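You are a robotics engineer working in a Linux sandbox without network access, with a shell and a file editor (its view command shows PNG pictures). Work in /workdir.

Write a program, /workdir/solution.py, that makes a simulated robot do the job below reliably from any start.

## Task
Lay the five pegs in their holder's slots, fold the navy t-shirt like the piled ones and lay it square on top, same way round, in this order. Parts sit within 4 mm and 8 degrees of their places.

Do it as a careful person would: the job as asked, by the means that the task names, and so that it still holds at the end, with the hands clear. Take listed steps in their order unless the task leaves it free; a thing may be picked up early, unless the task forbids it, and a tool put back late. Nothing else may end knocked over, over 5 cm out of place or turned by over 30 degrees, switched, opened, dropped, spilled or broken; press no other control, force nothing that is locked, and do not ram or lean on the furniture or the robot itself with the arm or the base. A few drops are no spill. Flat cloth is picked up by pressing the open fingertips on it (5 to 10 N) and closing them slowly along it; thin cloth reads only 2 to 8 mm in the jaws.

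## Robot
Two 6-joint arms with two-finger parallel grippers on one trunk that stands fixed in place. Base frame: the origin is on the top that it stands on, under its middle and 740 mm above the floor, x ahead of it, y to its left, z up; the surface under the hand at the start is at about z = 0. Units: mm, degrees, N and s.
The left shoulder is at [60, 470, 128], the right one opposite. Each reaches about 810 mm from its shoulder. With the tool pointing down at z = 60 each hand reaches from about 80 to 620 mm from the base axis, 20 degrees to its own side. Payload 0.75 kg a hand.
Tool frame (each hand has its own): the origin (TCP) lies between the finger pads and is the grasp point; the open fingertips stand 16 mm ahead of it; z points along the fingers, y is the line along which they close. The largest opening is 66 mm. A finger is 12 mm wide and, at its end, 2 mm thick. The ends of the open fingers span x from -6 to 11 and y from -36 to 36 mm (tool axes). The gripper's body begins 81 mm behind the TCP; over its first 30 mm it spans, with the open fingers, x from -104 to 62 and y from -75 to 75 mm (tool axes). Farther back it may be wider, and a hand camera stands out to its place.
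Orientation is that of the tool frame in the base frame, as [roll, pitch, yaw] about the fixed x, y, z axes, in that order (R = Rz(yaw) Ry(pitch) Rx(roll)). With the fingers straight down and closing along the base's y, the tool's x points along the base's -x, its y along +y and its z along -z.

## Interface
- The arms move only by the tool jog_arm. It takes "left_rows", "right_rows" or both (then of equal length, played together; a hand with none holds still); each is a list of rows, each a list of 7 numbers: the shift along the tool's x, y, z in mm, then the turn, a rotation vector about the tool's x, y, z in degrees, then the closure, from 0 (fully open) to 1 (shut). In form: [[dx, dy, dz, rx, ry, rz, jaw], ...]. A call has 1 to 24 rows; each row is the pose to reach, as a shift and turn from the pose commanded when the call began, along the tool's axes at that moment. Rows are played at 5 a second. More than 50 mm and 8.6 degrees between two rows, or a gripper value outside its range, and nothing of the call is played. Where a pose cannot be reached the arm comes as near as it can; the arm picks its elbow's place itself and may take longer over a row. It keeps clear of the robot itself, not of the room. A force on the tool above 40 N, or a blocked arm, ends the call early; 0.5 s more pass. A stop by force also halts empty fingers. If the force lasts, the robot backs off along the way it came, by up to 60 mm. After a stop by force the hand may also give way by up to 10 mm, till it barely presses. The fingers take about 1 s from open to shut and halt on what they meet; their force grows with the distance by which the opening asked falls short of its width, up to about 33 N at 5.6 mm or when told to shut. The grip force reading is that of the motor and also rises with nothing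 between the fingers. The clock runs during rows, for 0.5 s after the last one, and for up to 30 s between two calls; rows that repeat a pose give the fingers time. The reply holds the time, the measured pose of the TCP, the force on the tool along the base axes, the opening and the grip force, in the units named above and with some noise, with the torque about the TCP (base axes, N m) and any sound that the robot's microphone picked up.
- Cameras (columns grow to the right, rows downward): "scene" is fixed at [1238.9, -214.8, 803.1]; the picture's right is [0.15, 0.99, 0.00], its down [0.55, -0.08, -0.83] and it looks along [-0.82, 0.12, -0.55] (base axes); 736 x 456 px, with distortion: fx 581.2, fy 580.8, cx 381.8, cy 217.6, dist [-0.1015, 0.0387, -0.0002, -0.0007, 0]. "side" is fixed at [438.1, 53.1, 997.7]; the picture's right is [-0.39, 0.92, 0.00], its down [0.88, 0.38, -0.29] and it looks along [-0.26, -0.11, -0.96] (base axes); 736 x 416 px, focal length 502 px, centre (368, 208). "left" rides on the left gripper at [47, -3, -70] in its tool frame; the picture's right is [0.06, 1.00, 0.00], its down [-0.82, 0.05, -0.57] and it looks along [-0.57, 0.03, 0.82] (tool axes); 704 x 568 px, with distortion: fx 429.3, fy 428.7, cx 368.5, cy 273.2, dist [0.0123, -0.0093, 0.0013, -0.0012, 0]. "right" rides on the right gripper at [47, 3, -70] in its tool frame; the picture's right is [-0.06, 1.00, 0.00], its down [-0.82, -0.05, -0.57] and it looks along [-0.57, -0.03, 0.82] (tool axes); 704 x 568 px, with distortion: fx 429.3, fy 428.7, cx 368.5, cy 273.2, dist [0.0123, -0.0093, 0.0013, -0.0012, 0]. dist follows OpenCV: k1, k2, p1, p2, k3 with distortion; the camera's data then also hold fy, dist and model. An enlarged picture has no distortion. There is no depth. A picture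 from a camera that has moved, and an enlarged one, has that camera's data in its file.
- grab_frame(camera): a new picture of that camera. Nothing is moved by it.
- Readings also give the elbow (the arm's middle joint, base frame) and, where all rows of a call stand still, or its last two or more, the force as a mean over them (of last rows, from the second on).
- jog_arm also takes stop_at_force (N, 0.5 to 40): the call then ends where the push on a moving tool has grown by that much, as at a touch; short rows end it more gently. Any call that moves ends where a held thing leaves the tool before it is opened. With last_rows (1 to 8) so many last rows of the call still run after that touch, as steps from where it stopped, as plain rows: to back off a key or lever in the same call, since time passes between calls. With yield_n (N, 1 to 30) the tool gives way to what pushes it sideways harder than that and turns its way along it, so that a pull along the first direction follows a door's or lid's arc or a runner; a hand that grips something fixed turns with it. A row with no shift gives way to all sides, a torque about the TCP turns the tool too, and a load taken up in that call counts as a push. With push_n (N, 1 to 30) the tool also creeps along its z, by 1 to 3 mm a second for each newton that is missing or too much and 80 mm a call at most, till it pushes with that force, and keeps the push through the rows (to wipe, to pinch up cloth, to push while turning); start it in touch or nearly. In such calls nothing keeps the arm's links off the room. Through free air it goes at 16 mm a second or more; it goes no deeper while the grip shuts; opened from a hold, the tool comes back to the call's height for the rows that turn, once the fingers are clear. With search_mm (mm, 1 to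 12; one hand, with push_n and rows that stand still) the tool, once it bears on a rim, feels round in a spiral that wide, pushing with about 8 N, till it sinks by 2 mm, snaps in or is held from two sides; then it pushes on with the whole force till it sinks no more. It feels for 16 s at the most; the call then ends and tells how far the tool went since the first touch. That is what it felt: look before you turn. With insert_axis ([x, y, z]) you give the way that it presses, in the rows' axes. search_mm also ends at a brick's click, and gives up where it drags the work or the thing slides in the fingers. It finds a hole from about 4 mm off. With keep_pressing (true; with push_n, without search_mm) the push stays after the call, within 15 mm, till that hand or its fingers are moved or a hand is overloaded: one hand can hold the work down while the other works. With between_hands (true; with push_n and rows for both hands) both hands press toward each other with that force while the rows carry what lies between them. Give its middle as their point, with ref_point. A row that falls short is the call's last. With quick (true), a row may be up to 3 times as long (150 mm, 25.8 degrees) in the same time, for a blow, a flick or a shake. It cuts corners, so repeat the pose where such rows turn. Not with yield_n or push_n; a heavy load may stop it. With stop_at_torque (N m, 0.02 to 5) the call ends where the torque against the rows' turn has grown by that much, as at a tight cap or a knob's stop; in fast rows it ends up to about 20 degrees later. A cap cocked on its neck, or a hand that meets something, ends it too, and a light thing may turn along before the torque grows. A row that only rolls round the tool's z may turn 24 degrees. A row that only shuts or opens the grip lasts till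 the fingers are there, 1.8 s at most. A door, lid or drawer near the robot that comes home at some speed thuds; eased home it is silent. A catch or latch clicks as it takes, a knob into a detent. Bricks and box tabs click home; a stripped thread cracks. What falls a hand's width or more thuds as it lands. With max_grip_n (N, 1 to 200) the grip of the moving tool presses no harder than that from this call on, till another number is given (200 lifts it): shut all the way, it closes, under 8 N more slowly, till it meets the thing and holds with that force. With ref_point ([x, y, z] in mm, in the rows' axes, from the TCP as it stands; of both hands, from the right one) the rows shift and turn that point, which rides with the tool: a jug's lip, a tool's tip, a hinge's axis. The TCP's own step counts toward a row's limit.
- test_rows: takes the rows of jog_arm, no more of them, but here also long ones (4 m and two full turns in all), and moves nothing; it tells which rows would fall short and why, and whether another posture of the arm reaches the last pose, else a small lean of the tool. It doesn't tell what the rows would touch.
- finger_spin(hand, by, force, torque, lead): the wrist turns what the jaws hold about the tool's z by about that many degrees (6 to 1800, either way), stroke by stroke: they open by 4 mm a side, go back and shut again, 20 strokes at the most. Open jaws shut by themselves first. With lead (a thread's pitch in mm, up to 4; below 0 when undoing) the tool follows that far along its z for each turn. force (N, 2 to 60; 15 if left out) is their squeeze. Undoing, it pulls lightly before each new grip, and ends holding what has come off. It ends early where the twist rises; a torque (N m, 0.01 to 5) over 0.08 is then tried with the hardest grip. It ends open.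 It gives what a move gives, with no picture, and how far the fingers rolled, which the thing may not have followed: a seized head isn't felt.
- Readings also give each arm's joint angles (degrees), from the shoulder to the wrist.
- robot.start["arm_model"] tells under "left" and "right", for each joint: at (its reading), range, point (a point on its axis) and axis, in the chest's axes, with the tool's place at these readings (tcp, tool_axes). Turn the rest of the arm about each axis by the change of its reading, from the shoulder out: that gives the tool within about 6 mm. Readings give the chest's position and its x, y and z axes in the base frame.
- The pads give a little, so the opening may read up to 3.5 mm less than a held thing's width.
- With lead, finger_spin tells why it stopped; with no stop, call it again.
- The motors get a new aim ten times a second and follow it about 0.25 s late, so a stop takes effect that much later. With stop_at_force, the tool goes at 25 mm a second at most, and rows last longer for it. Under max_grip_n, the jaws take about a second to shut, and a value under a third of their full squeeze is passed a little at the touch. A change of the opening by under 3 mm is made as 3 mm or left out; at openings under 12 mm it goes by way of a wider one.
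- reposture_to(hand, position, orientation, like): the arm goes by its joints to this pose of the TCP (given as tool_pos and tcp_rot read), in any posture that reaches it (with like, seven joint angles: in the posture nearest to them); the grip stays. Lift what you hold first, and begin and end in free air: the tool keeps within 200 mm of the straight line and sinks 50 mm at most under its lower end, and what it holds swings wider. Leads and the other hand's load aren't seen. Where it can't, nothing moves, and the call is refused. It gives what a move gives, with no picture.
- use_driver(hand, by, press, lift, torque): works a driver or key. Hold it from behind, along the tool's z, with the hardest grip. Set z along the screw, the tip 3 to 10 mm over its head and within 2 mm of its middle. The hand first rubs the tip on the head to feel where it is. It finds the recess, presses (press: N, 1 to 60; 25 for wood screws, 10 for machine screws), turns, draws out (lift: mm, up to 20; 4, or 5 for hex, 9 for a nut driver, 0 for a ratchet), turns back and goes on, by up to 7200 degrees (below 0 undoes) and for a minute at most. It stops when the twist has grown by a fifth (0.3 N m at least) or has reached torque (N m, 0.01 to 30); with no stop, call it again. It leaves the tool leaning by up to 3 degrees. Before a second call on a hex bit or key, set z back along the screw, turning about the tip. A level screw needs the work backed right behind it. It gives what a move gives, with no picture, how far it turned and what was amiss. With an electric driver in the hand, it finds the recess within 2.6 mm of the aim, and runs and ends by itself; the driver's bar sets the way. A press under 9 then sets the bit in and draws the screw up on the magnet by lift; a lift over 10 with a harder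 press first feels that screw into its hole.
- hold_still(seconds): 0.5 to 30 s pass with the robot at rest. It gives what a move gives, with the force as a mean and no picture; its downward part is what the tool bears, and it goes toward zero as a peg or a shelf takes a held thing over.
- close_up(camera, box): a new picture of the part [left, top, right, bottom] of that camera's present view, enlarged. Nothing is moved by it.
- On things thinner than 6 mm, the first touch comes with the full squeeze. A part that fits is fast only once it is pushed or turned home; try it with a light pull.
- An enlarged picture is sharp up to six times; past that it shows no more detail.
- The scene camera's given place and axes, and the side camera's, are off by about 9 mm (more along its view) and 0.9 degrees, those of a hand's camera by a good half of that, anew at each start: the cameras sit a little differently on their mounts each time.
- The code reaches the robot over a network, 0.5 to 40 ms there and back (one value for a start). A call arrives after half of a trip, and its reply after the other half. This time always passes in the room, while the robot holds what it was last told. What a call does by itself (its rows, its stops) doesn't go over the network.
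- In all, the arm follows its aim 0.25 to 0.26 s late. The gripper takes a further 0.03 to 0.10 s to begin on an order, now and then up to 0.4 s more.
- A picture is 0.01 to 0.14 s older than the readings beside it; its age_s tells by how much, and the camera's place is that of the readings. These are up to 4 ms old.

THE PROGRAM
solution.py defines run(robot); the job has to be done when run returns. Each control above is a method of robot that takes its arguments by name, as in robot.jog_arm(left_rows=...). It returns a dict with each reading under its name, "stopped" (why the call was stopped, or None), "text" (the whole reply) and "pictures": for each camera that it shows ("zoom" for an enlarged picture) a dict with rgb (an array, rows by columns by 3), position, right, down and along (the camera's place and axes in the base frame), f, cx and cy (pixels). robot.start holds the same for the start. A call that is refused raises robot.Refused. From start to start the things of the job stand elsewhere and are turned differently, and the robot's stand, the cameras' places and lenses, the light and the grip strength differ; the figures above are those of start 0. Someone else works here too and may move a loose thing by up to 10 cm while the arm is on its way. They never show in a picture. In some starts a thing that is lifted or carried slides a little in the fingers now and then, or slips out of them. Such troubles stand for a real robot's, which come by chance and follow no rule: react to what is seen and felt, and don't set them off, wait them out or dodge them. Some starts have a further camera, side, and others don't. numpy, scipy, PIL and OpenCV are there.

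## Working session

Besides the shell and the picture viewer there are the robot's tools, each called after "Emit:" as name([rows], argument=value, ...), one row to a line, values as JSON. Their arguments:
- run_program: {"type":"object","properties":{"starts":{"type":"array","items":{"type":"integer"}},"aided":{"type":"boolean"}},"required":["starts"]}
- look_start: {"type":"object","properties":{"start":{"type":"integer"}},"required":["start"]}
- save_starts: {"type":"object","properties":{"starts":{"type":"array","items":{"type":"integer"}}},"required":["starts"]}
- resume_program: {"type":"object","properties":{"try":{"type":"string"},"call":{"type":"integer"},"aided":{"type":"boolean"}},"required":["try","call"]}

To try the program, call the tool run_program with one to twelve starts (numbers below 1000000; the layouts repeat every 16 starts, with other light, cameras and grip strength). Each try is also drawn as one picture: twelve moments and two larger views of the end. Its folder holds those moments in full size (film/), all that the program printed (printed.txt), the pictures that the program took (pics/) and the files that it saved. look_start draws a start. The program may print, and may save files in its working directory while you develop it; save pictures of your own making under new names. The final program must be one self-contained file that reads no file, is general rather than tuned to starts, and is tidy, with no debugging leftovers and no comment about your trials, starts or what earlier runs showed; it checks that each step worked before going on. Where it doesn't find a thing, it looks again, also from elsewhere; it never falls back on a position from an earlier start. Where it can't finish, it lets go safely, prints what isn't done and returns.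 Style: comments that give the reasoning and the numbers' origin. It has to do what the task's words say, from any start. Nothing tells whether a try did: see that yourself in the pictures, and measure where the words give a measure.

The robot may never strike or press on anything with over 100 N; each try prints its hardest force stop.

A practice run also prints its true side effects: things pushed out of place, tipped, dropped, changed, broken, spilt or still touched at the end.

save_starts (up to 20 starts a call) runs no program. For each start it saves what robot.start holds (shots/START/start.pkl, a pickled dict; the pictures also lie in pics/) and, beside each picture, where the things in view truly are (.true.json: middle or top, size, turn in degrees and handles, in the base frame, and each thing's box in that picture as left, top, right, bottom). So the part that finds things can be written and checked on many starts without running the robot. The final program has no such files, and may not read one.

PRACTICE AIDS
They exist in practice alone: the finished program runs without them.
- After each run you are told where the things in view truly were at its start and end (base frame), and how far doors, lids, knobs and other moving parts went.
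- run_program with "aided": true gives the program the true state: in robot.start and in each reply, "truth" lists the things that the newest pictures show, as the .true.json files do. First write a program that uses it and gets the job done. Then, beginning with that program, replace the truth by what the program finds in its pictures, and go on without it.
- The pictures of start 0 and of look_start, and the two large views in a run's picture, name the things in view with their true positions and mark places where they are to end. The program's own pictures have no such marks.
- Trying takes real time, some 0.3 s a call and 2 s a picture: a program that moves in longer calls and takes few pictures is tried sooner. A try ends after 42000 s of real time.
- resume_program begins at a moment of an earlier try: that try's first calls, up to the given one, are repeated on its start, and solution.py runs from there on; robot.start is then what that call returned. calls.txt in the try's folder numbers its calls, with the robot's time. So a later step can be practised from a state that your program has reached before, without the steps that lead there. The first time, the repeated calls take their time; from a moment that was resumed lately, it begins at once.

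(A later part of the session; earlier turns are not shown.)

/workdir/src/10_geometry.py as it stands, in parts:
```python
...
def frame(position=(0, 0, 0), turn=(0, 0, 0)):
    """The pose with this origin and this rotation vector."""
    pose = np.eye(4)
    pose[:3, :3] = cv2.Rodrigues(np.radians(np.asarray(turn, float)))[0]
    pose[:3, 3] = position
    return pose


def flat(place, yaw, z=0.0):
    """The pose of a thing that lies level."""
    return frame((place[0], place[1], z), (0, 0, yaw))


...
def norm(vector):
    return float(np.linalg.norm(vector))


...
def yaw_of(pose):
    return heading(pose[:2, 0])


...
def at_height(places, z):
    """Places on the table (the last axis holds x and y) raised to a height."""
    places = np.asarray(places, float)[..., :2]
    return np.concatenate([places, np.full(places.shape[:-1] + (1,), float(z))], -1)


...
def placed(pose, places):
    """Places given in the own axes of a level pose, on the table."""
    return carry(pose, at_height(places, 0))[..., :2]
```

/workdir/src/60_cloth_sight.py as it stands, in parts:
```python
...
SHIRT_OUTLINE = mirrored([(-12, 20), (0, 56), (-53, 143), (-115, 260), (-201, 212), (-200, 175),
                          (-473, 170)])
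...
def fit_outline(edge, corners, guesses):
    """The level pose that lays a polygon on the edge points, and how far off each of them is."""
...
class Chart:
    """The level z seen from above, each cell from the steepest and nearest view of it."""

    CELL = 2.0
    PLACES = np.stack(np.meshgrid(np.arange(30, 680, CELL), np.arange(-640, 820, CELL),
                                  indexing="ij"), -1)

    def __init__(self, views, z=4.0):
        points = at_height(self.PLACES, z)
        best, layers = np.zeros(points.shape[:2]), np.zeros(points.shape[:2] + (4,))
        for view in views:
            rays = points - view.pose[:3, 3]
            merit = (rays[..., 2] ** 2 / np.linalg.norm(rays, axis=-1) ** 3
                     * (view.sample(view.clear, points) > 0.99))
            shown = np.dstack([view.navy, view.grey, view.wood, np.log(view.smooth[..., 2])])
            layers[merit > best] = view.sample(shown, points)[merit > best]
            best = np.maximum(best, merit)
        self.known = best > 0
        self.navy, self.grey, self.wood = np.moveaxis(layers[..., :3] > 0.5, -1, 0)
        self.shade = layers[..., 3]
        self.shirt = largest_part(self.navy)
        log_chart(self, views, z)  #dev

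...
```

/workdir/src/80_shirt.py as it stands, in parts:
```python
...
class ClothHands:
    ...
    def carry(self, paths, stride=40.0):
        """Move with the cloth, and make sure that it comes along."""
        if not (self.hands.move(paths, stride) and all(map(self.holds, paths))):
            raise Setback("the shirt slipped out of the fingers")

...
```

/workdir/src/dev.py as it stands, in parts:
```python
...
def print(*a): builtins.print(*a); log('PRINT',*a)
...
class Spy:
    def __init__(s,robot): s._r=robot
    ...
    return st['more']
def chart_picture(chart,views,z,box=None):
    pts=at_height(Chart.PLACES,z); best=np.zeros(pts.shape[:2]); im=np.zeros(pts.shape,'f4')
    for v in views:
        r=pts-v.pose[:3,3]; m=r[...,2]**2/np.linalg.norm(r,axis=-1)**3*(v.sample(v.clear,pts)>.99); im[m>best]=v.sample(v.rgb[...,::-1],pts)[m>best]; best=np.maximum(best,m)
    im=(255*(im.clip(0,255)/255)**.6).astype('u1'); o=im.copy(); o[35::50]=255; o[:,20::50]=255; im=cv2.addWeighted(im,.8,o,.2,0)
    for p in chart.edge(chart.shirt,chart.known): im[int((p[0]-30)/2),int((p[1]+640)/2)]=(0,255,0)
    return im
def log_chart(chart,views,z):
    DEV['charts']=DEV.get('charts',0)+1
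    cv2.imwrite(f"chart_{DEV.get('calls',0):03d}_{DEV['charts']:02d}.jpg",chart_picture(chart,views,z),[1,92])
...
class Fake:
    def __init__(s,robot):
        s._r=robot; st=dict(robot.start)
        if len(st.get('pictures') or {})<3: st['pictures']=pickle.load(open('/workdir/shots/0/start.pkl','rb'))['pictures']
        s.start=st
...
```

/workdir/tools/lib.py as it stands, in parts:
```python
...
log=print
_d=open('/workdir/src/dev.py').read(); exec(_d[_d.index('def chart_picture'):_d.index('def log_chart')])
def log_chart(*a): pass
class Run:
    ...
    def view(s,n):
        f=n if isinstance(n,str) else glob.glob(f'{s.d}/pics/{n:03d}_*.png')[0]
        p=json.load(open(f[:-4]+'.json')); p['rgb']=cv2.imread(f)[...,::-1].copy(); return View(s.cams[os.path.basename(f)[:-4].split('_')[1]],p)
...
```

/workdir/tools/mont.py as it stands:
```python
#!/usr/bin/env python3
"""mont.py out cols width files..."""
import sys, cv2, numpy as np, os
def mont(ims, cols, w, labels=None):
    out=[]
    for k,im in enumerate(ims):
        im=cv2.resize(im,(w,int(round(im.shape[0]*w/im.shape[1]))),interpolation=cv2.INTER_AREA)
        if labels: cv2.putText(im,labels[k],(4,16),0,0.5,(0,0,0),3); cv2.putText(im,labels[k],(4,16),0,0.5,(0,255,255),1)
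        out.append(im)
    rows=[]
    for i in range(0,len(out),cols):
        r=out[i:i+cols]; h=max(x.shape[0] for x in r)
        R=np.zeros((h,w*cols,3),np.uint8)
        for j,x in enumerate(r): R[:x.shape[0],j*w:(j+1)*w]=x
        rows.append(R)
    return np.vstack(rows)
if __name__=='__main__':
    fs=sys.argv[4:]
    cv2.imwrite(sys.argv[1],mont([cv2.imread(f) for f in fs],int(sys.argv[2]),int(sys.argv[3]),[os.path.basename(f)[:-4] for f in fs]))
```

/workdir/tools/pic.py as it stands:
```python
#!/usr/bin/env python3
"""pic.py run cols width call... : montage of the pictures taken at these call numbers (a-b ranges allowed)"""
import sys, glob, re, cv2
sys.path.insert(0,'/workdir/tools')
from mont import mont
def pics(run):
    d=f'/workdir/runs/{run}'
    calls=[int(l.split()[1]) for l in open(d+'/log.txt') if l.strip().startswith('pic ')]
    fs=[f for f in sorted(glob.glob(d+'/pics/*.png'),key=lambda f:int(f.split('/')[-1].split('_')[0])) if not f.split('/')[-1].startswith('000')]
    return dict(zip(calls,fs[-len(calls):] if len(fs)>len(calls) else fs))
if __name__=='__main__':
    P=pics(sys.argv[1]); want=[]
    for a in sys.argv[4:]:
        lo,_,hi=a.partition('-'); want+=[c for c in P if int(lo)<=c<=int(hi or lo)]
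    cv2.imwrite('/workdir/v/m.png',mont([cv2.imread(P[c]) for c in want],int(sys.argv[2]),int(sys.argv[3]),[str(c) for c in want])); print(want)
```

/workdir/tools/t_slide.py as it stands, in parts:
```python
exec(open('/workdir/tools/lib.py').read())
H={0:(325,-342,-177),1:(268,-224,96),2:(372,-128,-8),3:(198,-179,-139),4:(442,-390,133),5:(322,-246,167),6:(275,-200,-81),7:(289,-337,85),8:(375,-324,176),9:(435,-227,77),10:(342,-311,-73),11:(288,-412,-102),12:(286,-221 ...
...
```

View /workdir/v/m.png

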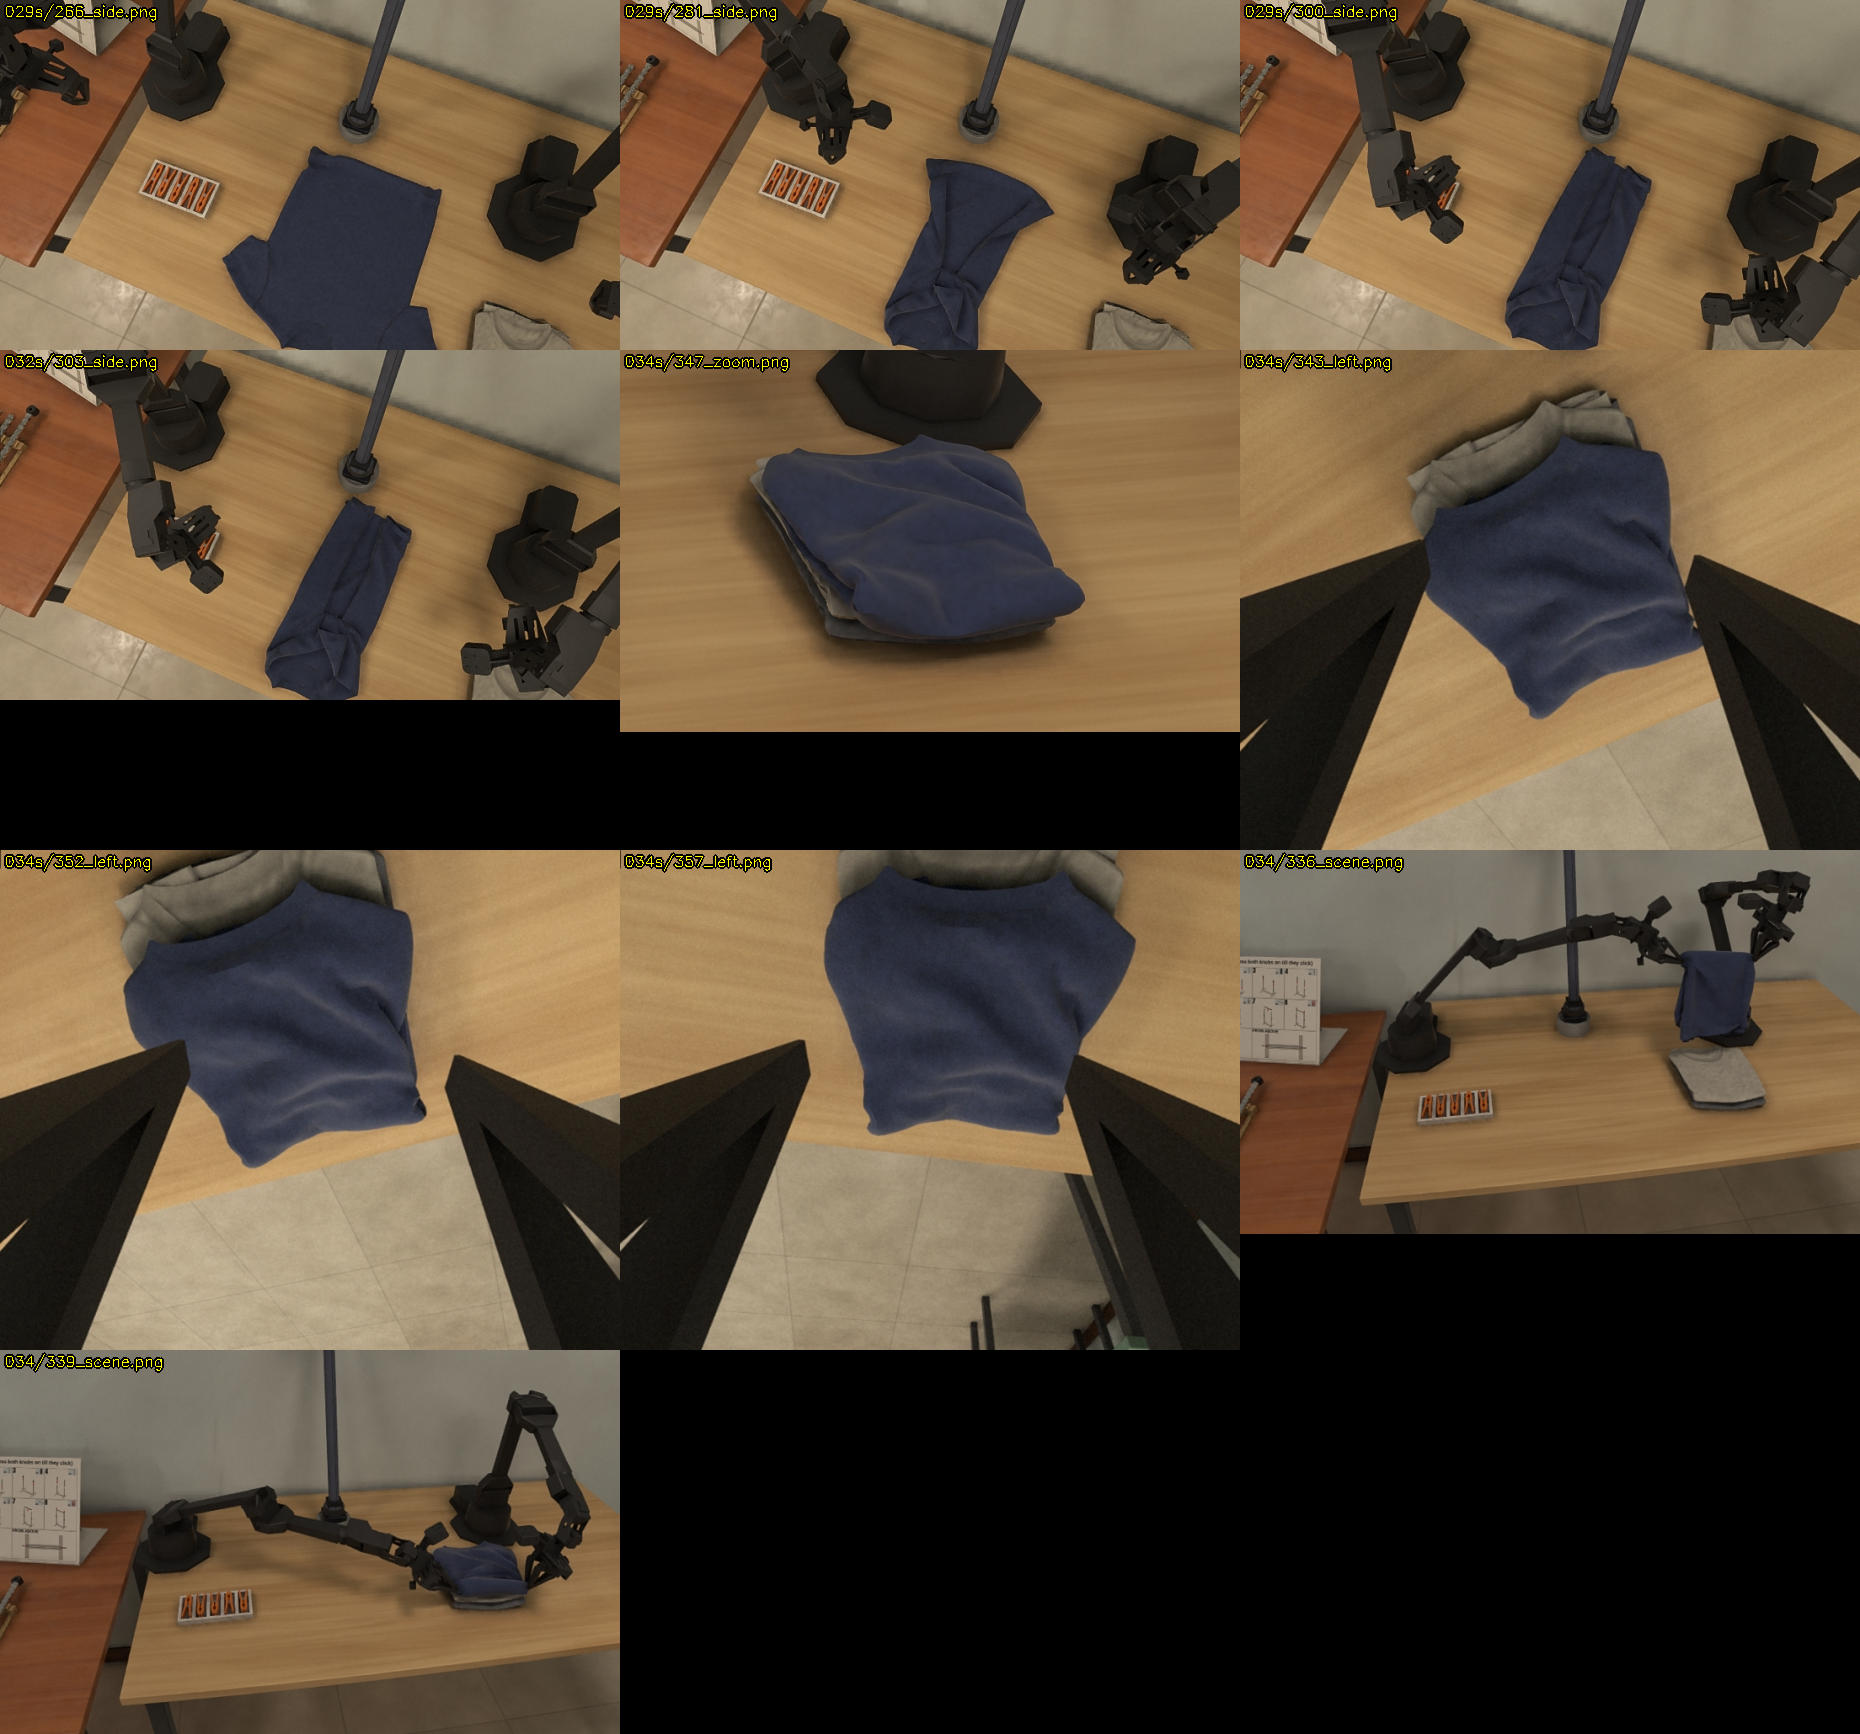

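```bash
cd /workdir
python3 - <<'E'
import re
p='src/60_cloth_sight.py'; s=open(p).read()
s=s.replace('''    """The level z seen from above, each cell from the steepest and nearest view of it."""
''','''    """The level z of a plane (the table's unless given), each cell from its best view.

    The best view is the one that looks at the cell most squarely and from nearest.
    """
''')
s=s.replace('''    def __init__(self, views, z=4.0):
        points = at_height(self.PLACES, z)
''','''    def __init__(self, views, z=4.0, plane=np.eye(4)):
        points = carry(plane, at_height(self.PLACES, z))
''')
s=s.replace("merit = (rays[..., 2] ** 2 / np","merit = ((rays @ plane[:3, 2]) ** 2 / np")
s=s.replace("log_chart(self, views, z)","log_chart(self, views, points)")
open(p,'w').write(s)
p='src/dev.py'; s=open(p).read()
s=s.replace("def chart_picture(chart,views,z,box=None):\n    pts=at_height(Chart.PLACES,z);","def chart_picture(chart,views,z,box=None):\n    pts=at_height(Chart.PLACES,z) if np.ndim(z)==0 else z;")
open(p,'w').write(s)
E
grep -n "tip=" runs/014_start0/log.txt | cut -c1-110 | sed -n 8,22p; echo; grep "tip=" runs/021_start0/log.txt | cut -c1-110 | head -24 | tail -12; echo;  grep "tip=" runs/025_start0/log.txt | cut -c1-110 | head -30 | tail -14; python3 tools/pic.py 014_start0 1 100 0-999; python3 tools/pic.py 021_start0 1 100 0-999; python3 tools/pic.py 025_start0 1 100 0-999; ls runs/0{14,21,25}_start0/*.pkl
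```

```text
18:    t=311.8 w=478 #190 n=17 r tip=[279.1   1.1  27.7] miss=[-1.9 -0.9 -2.3] F=[0.5 1.1 1.1] w=49.3
19:    t=313.0 w=488 #191 n=3 r tip=[279.4   2.9   3. ] miss=[-1.5  0.9  8. ] F=[-1.  -0.9 11.2] w=49.3
20:    t=315.5 w=520 #192 n=6 r tip=[278.4   5.1   4. ] miss=[-2.5  3.1  9. ] F=[-1.4 -3.7  4. ] w=3.8
22:    t=318.5 w=547 #193 n=12 l tip=[430.7 333.8 398.9] miss=[ 0.7 -6.2 -1.1] F=[-5.2 -4.5 -5.7] w=2.8
23:    t=318.5 w=547 #193 n=12 r tip=[ 424.3 -160.9  395. ] miss=[-5.7  9.1 -5. ] F=[-5.8  2.2 -4.6] w=3.8
26:    t=321.3 w=571 #195 n=11 l tip=[229.2 336.5  81. ] miss=[-0.8 -3.5  1. ] F=[ 2.2 -4.  -0.1] w=2.8
27:    t=321.3 w=571 #195 n=11 r tip=[ 228.7 -163.3   82.1] miss=[-1.3  6.7  2.1] F=[0.5 3.7 0.8] w=3.8
33:    t=322.7 w=582 #198 n=4 l tip=[231.7 340.2 200.9] miss=[1.7 0.2 0.9] F=[-0.5 -0.9 -2.3] w=39.9
34:    t=328.1 w=614 #199 n=24 l tip=[416.8  58.  128.7] miss=[-2.8  3.2 -2.3] F=[-4.9  5.7 -1.6] w=42.7
35:    t=330.4 w=628 #200 n=9 l tip=[477.3 -32.2  25.5] miss=[-0.  -0.1 -4.5] F=[ 1.4 -1.   0.8] w=45.8
36:    t=331.7 w=637 #201 n=3 l tip=[481.1 -35.2   5.8] miss=[ 3.8 -3.1 10.8] F=[ 2.6 -4.2 12.2] w=45.8
37:    t=334.2 w=662 #202 n=6 l tip=[476.5 -37.1   5.4] miss=[-0.8 -5.  10.4] F=[-2.6  2.8  4.6] w=2.1
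44:    t=339.7 w=708 #205 n=24 l tip=[400.   91.1 192.7] miss=[ 0.5  1.5 -6.3] F=[ 6.2 -6.9  2.6] w=2.1
45:    t=339.7 w=708 #205 n=24 r tip=[ 269.3 -169.5  215.5] miss=[-0.7  0.5 -0.5] F=[-2.3 -0.6 -1.9] w=3.8
46:    t=343.5 w=736 #206 n=16 l tip=[329.2 245.  516.9] miss=[-0.8 -5.  -3.1] F=[ 3.7 -5.7  6.5] w=2.1

    t=327.6 w=192 #202 n=1 l tip=[455.3  25.1   6.6] miss=[-0.7  1.  -1.4] F=[-4.   5.3  0.6] w=46.2
    t=330.4 w=223 #203 n=6 l tip=[458.4  21.6   3.9] miss=[ 2.4 -2.5 -4.1] F=[-1.6  1.7  7. ] w=4.2
    t=335.6 w=266 #204 n=23 l tip=[259.4 233.  559.2] miss=[-0.6 -2.  -0.8] F=[ 1.8 -1.2  4.9] w=3.8
    t=335.6 w=266 #204 n=23 r tip=[255.6 -82.5 487.5] miss=[-4.4  2.5 -2.5] F=[1.5 2.7 3.1] w=1.8
    t=341.7 w=326 #207 n=24 l tip=[561.2 235.5  24.3] miss=[ 1.2  0.5 -0.7] F=[ 0.4 -0.6  0.1] w=3.8 !! stoppe
    t=341.7 w=326 #207 n=24 r tip=[481.3 -83.3  28.8] miss=[-3.7  1.7  3.8] F=[-2.8 -2.3  0.2] w=0.0 !! stoppe
    t=342.6 w=333 #208 n=1 l tip=[559.6 234.6  28.9] miss=[-0.4 -0.4  3.9] F=[ 4.2 -1.5 -1. ] w=3.8
    t=342.6 w=333 #208 n=1 r tip=[486.  -79.9  32.5] miss=[1.  5.1 7.5] F=[-3.6 -3.  -0.5] w=0.0
    t=344.6 w=345 #209 n=6 l tip=[562.5 232.9 121.5] miss=[ 2.5 -2.1  6.5] F=[-0.3 -0.4 -1.4] w=29.7
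    t=344.6 w=345 #209 n=6 r tip=[484.9 -81.1 121.5] miss=[-0.1  3.9  6.5] F=[-4.1 -2.9 -1.4] w=29.7
    t=347.8 w=348 #210 n=13 l tip=[264.9 502.9 302.8] miss=[-5.1  2.9  2.8] F=[ 0.2 -0.2 -2.4] w=66.1
    t=347.8 w=348 #210 n=13 r tip=[ 264.6 -506.1  300.1] miss=[-5.4 -6.1  0.1] F=[ 0.7  1.  -2.2] w=63.7

    t=326.4 w=55 #198 n=1 r tip=[447.3  33.5  11.5] miss=[-4.7  1.5  4.5] F=[-4.4 -4.4  1.8] w=46.5
    t=333.4 w=97 #199 n=6 r tip=[453.4  45.4   4.7] miss=[ 1.4 13.4 -2.3] F=[ 0.5 -2.   8.8] w=0.0
    t=334.5 w=104 #200 n=3 r tip=[445.8  49.5  11.6] miss=[-7.6  4.1  0.9] F=[-4.5 -4.9 -1.5] w=46.5
    t=335.7 w=109 #201 n=3 r tip=[440.3  43.1   5.2] miss=[-11.3   6.1 -10.8] F=[-0.3  0.6  2.7] w=52.5
    t=336.4 w=113 #202 n=1 r tip=[441.3  43.9   5.3] miss=[-10.2   7.   -1.7] F=[5.1 5.7 1.7] w=52.1
    t=339.4 w=132 #203 n=6 r tip=[448.7  53.    4.8] miss=[-2.9 16.  -2.2] F=[-4.8 -5.8  7.3] w=3.5
    t=343.8 w=168 #204 n=19 l tip=[252.9 343.2 398.3] miss=[ 2.9 -1.8 -1.7] F=[ 2.  -0.8  2.3] w=3.1
    t=343.8 w=168 #204 n=19 r tip=[ 249.8 -108.6  393.9] miss=[-0.2  6.4 -6.1] F=[3.9 3.1 3.3] w=3.1
    t=347.6 w=199 #207 n=16 l tip=[520.2 345.   21. ] miss=[ 0.2  0.  -4. ] F=[ 1.4 -0.2  0.9] w=3.1
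    t=347.6 w=199 #207 n=16 r tip=[ 514.2 -109.3   21.3] miss=[-5.8  5.7 -3.7] F=[ 0.3 -0.2  1. ] w=3.1
    t=349.9 w=216 #209 n=6 l tip=[518.8 344.3 110.8] miss=[-1.2 -0.7 -4.2] F=[ 0.5 -0.8 -1.5] w=30.1
    t=349.9 w=216 #209 n=6 r tip=[ 516.2 -109.2  109. ] miss=[-3.8  5.8 -6. ] F=[-0.1  0.1 -2. ] w=30.1
    t=353.2 w=220 #210 n=14 l tip=[268.7 495.8 296.4] miss=[-1.3 -4.2 -3.6] F=[-0.6  0.9 -1.7] w=63.3
    t=353.2 w=220 #210 n=14 r tip=[ 267.1 -496.4  301. ] miss=[-2.9  3.6  1. ] F=[-0.2  0.6 -2.2] w=65.8
[179, 186, 188, 189, 194, 196, 197, 203, 204, 207, 208]
[189, 194, 197, 198, 200, 205, 206, 211, 212]
[205, 206, 208, 211, 212]
runs/014_start0/s1.pkl
runs/014_start0/s2.pkl
runs/014_start0/s3.pkl
runs/014_start0/s4.pkl
runs/021_start0/s2.pkl
runs/021_start0/s3.pkl
runs/021_start0/s4.pkl
runs/025_start0/s1.pkl
runs/025_start0/s2.pkl
runs/025_start0/s3.pkl
```

```bash
cd /workdir && grep "tip=" runs/021_start0/log.txt | cut -c1-100 | head -12 | tail -6; cat > tools/t_hang.py <<'E'
exec(open('/workdir/tools/lib.py').read())
def test(run,state,f,L,R):
    r=Run(run,state); v=r.view(f'/workdir/runs/{run}/pics/{f}_scene.png'); L,R=np.array(L),np.array(R); m=(L+R)/2
    plane=frame((m[0],0,0),(0,-90,0)); c=Chart([v],0,plane)
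    edge=c.edge(c.shirt,c.known); edge=edge[edge[:,0]<m[2]-110]
    im=chart_picture(c,[v],carry(plane,at_height(Chart.PLACES,0)))
    out=[]
    for k,(yaw,hold) in enumerate(((0,(-125,0)),(-140,(-294,45)),(140,(-294,-45)))):
        g=flat((m[2],m[1]),yaw)@flat(-np.array(hold),0)
        p,mis=fit_outline(edge,SHIRT_OUTLINE,[g]); out.append(f'{yaw}: yaw {yaw_of(p):.0f} mean {np.minimum(mis,40).mean():.1f} off {norm(placed(p,hold)-(m[2],m[1])):.0f}')
        cv2.polylines(im,[((placed(p,SHIRT_OUTLINE)-Chart.PLACES[0,0])/2)[:,::-1].astype('i4')],True,[(0,0,255),(255,255,0),(255,0,255)][k],1)
    print(run,f,len(edge),' | '.join(out)); return im[::-1,int(m[1]/2)+320-190:int(m[1]/2)+320+190][60:]
ims=[test('014_start0','s1',227,(430,334,399),(424,-161,395)),test('025_start0','s1',244,(253,343,398),(250,-109,394)),test('035_start1','room',288,(253,220,396),(252,-220,402)),test('021_start0','s2',230,(430,334,399),(430,-130,395))]
cv2.imwrite('/workdir/v/m.png',mont(ims,2,760,list('abcd')))
E
python3 tools/t_hang.py
```

```text
    t=320.0 w=120 #195 n=13 l tip=[167.3 331.6  51. ] miss=[-2.7  1.6  1. ] F=[1.8 0.2 0.3] w=3.1
    t=320.0 w=120 #195 n=13 r tip=[ 170.3 -146.7   48.2] miss=[ 0.3  3.3 -1.8] F=[0.7 0.6 0.2] w=1.8
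    t=322.2 w=140 #196 n=6 l tip=[170.4 329.7 138.4] miss=[ 0.4 -0.3 -1.6] F=[-0.8 -0.2 -2.6] w=30.1
    t=325.2 w=169 #199 n=12 l tip=[472.2  42.2  78.8] miss=[-2.2  0.6 -1.2] F=[-7.1  7.1 -1.4] w=65.
    t=326.9 w=184 #201 n=5 l tip=[451.5  24.4  13. ] miss=[-4.5  0.2 -3. ] F=[ 0.4 -1.3  1.3] w=46.2
    t=327.6 w=192 #202 n=1 l tip=[455.3  25.1   6.6] miss=[-0.7  1.  -1.4] F=[-4.   5.3  0.6] w=46.2
014_start0 227 146 0: yaw -17 mean 11.5 off 100 | -140: yaw -121 mean 22.6 off 49 | 140: yaw 138 mean 5.7 off 42
025_start0 244 123 0: yaw 1 mean 1.6 off 27 | -140: yaw -133 mean 17.6 off 132 | 140: yaw 157 mean 10.2 off 71
035_start1 288 145 0: yaw 8 mean 13.4 off 62 | -140: yaw -141 mean 7.3 off 29 | 140: yaw 127 mean 19.8 off 32
021_start0 230 146 0: yaw -21 mean 18.2 off 57 | -140: yaw -82 mean 13.7 off 174 | 140: yaw 141 mean 6.6 off 124
```

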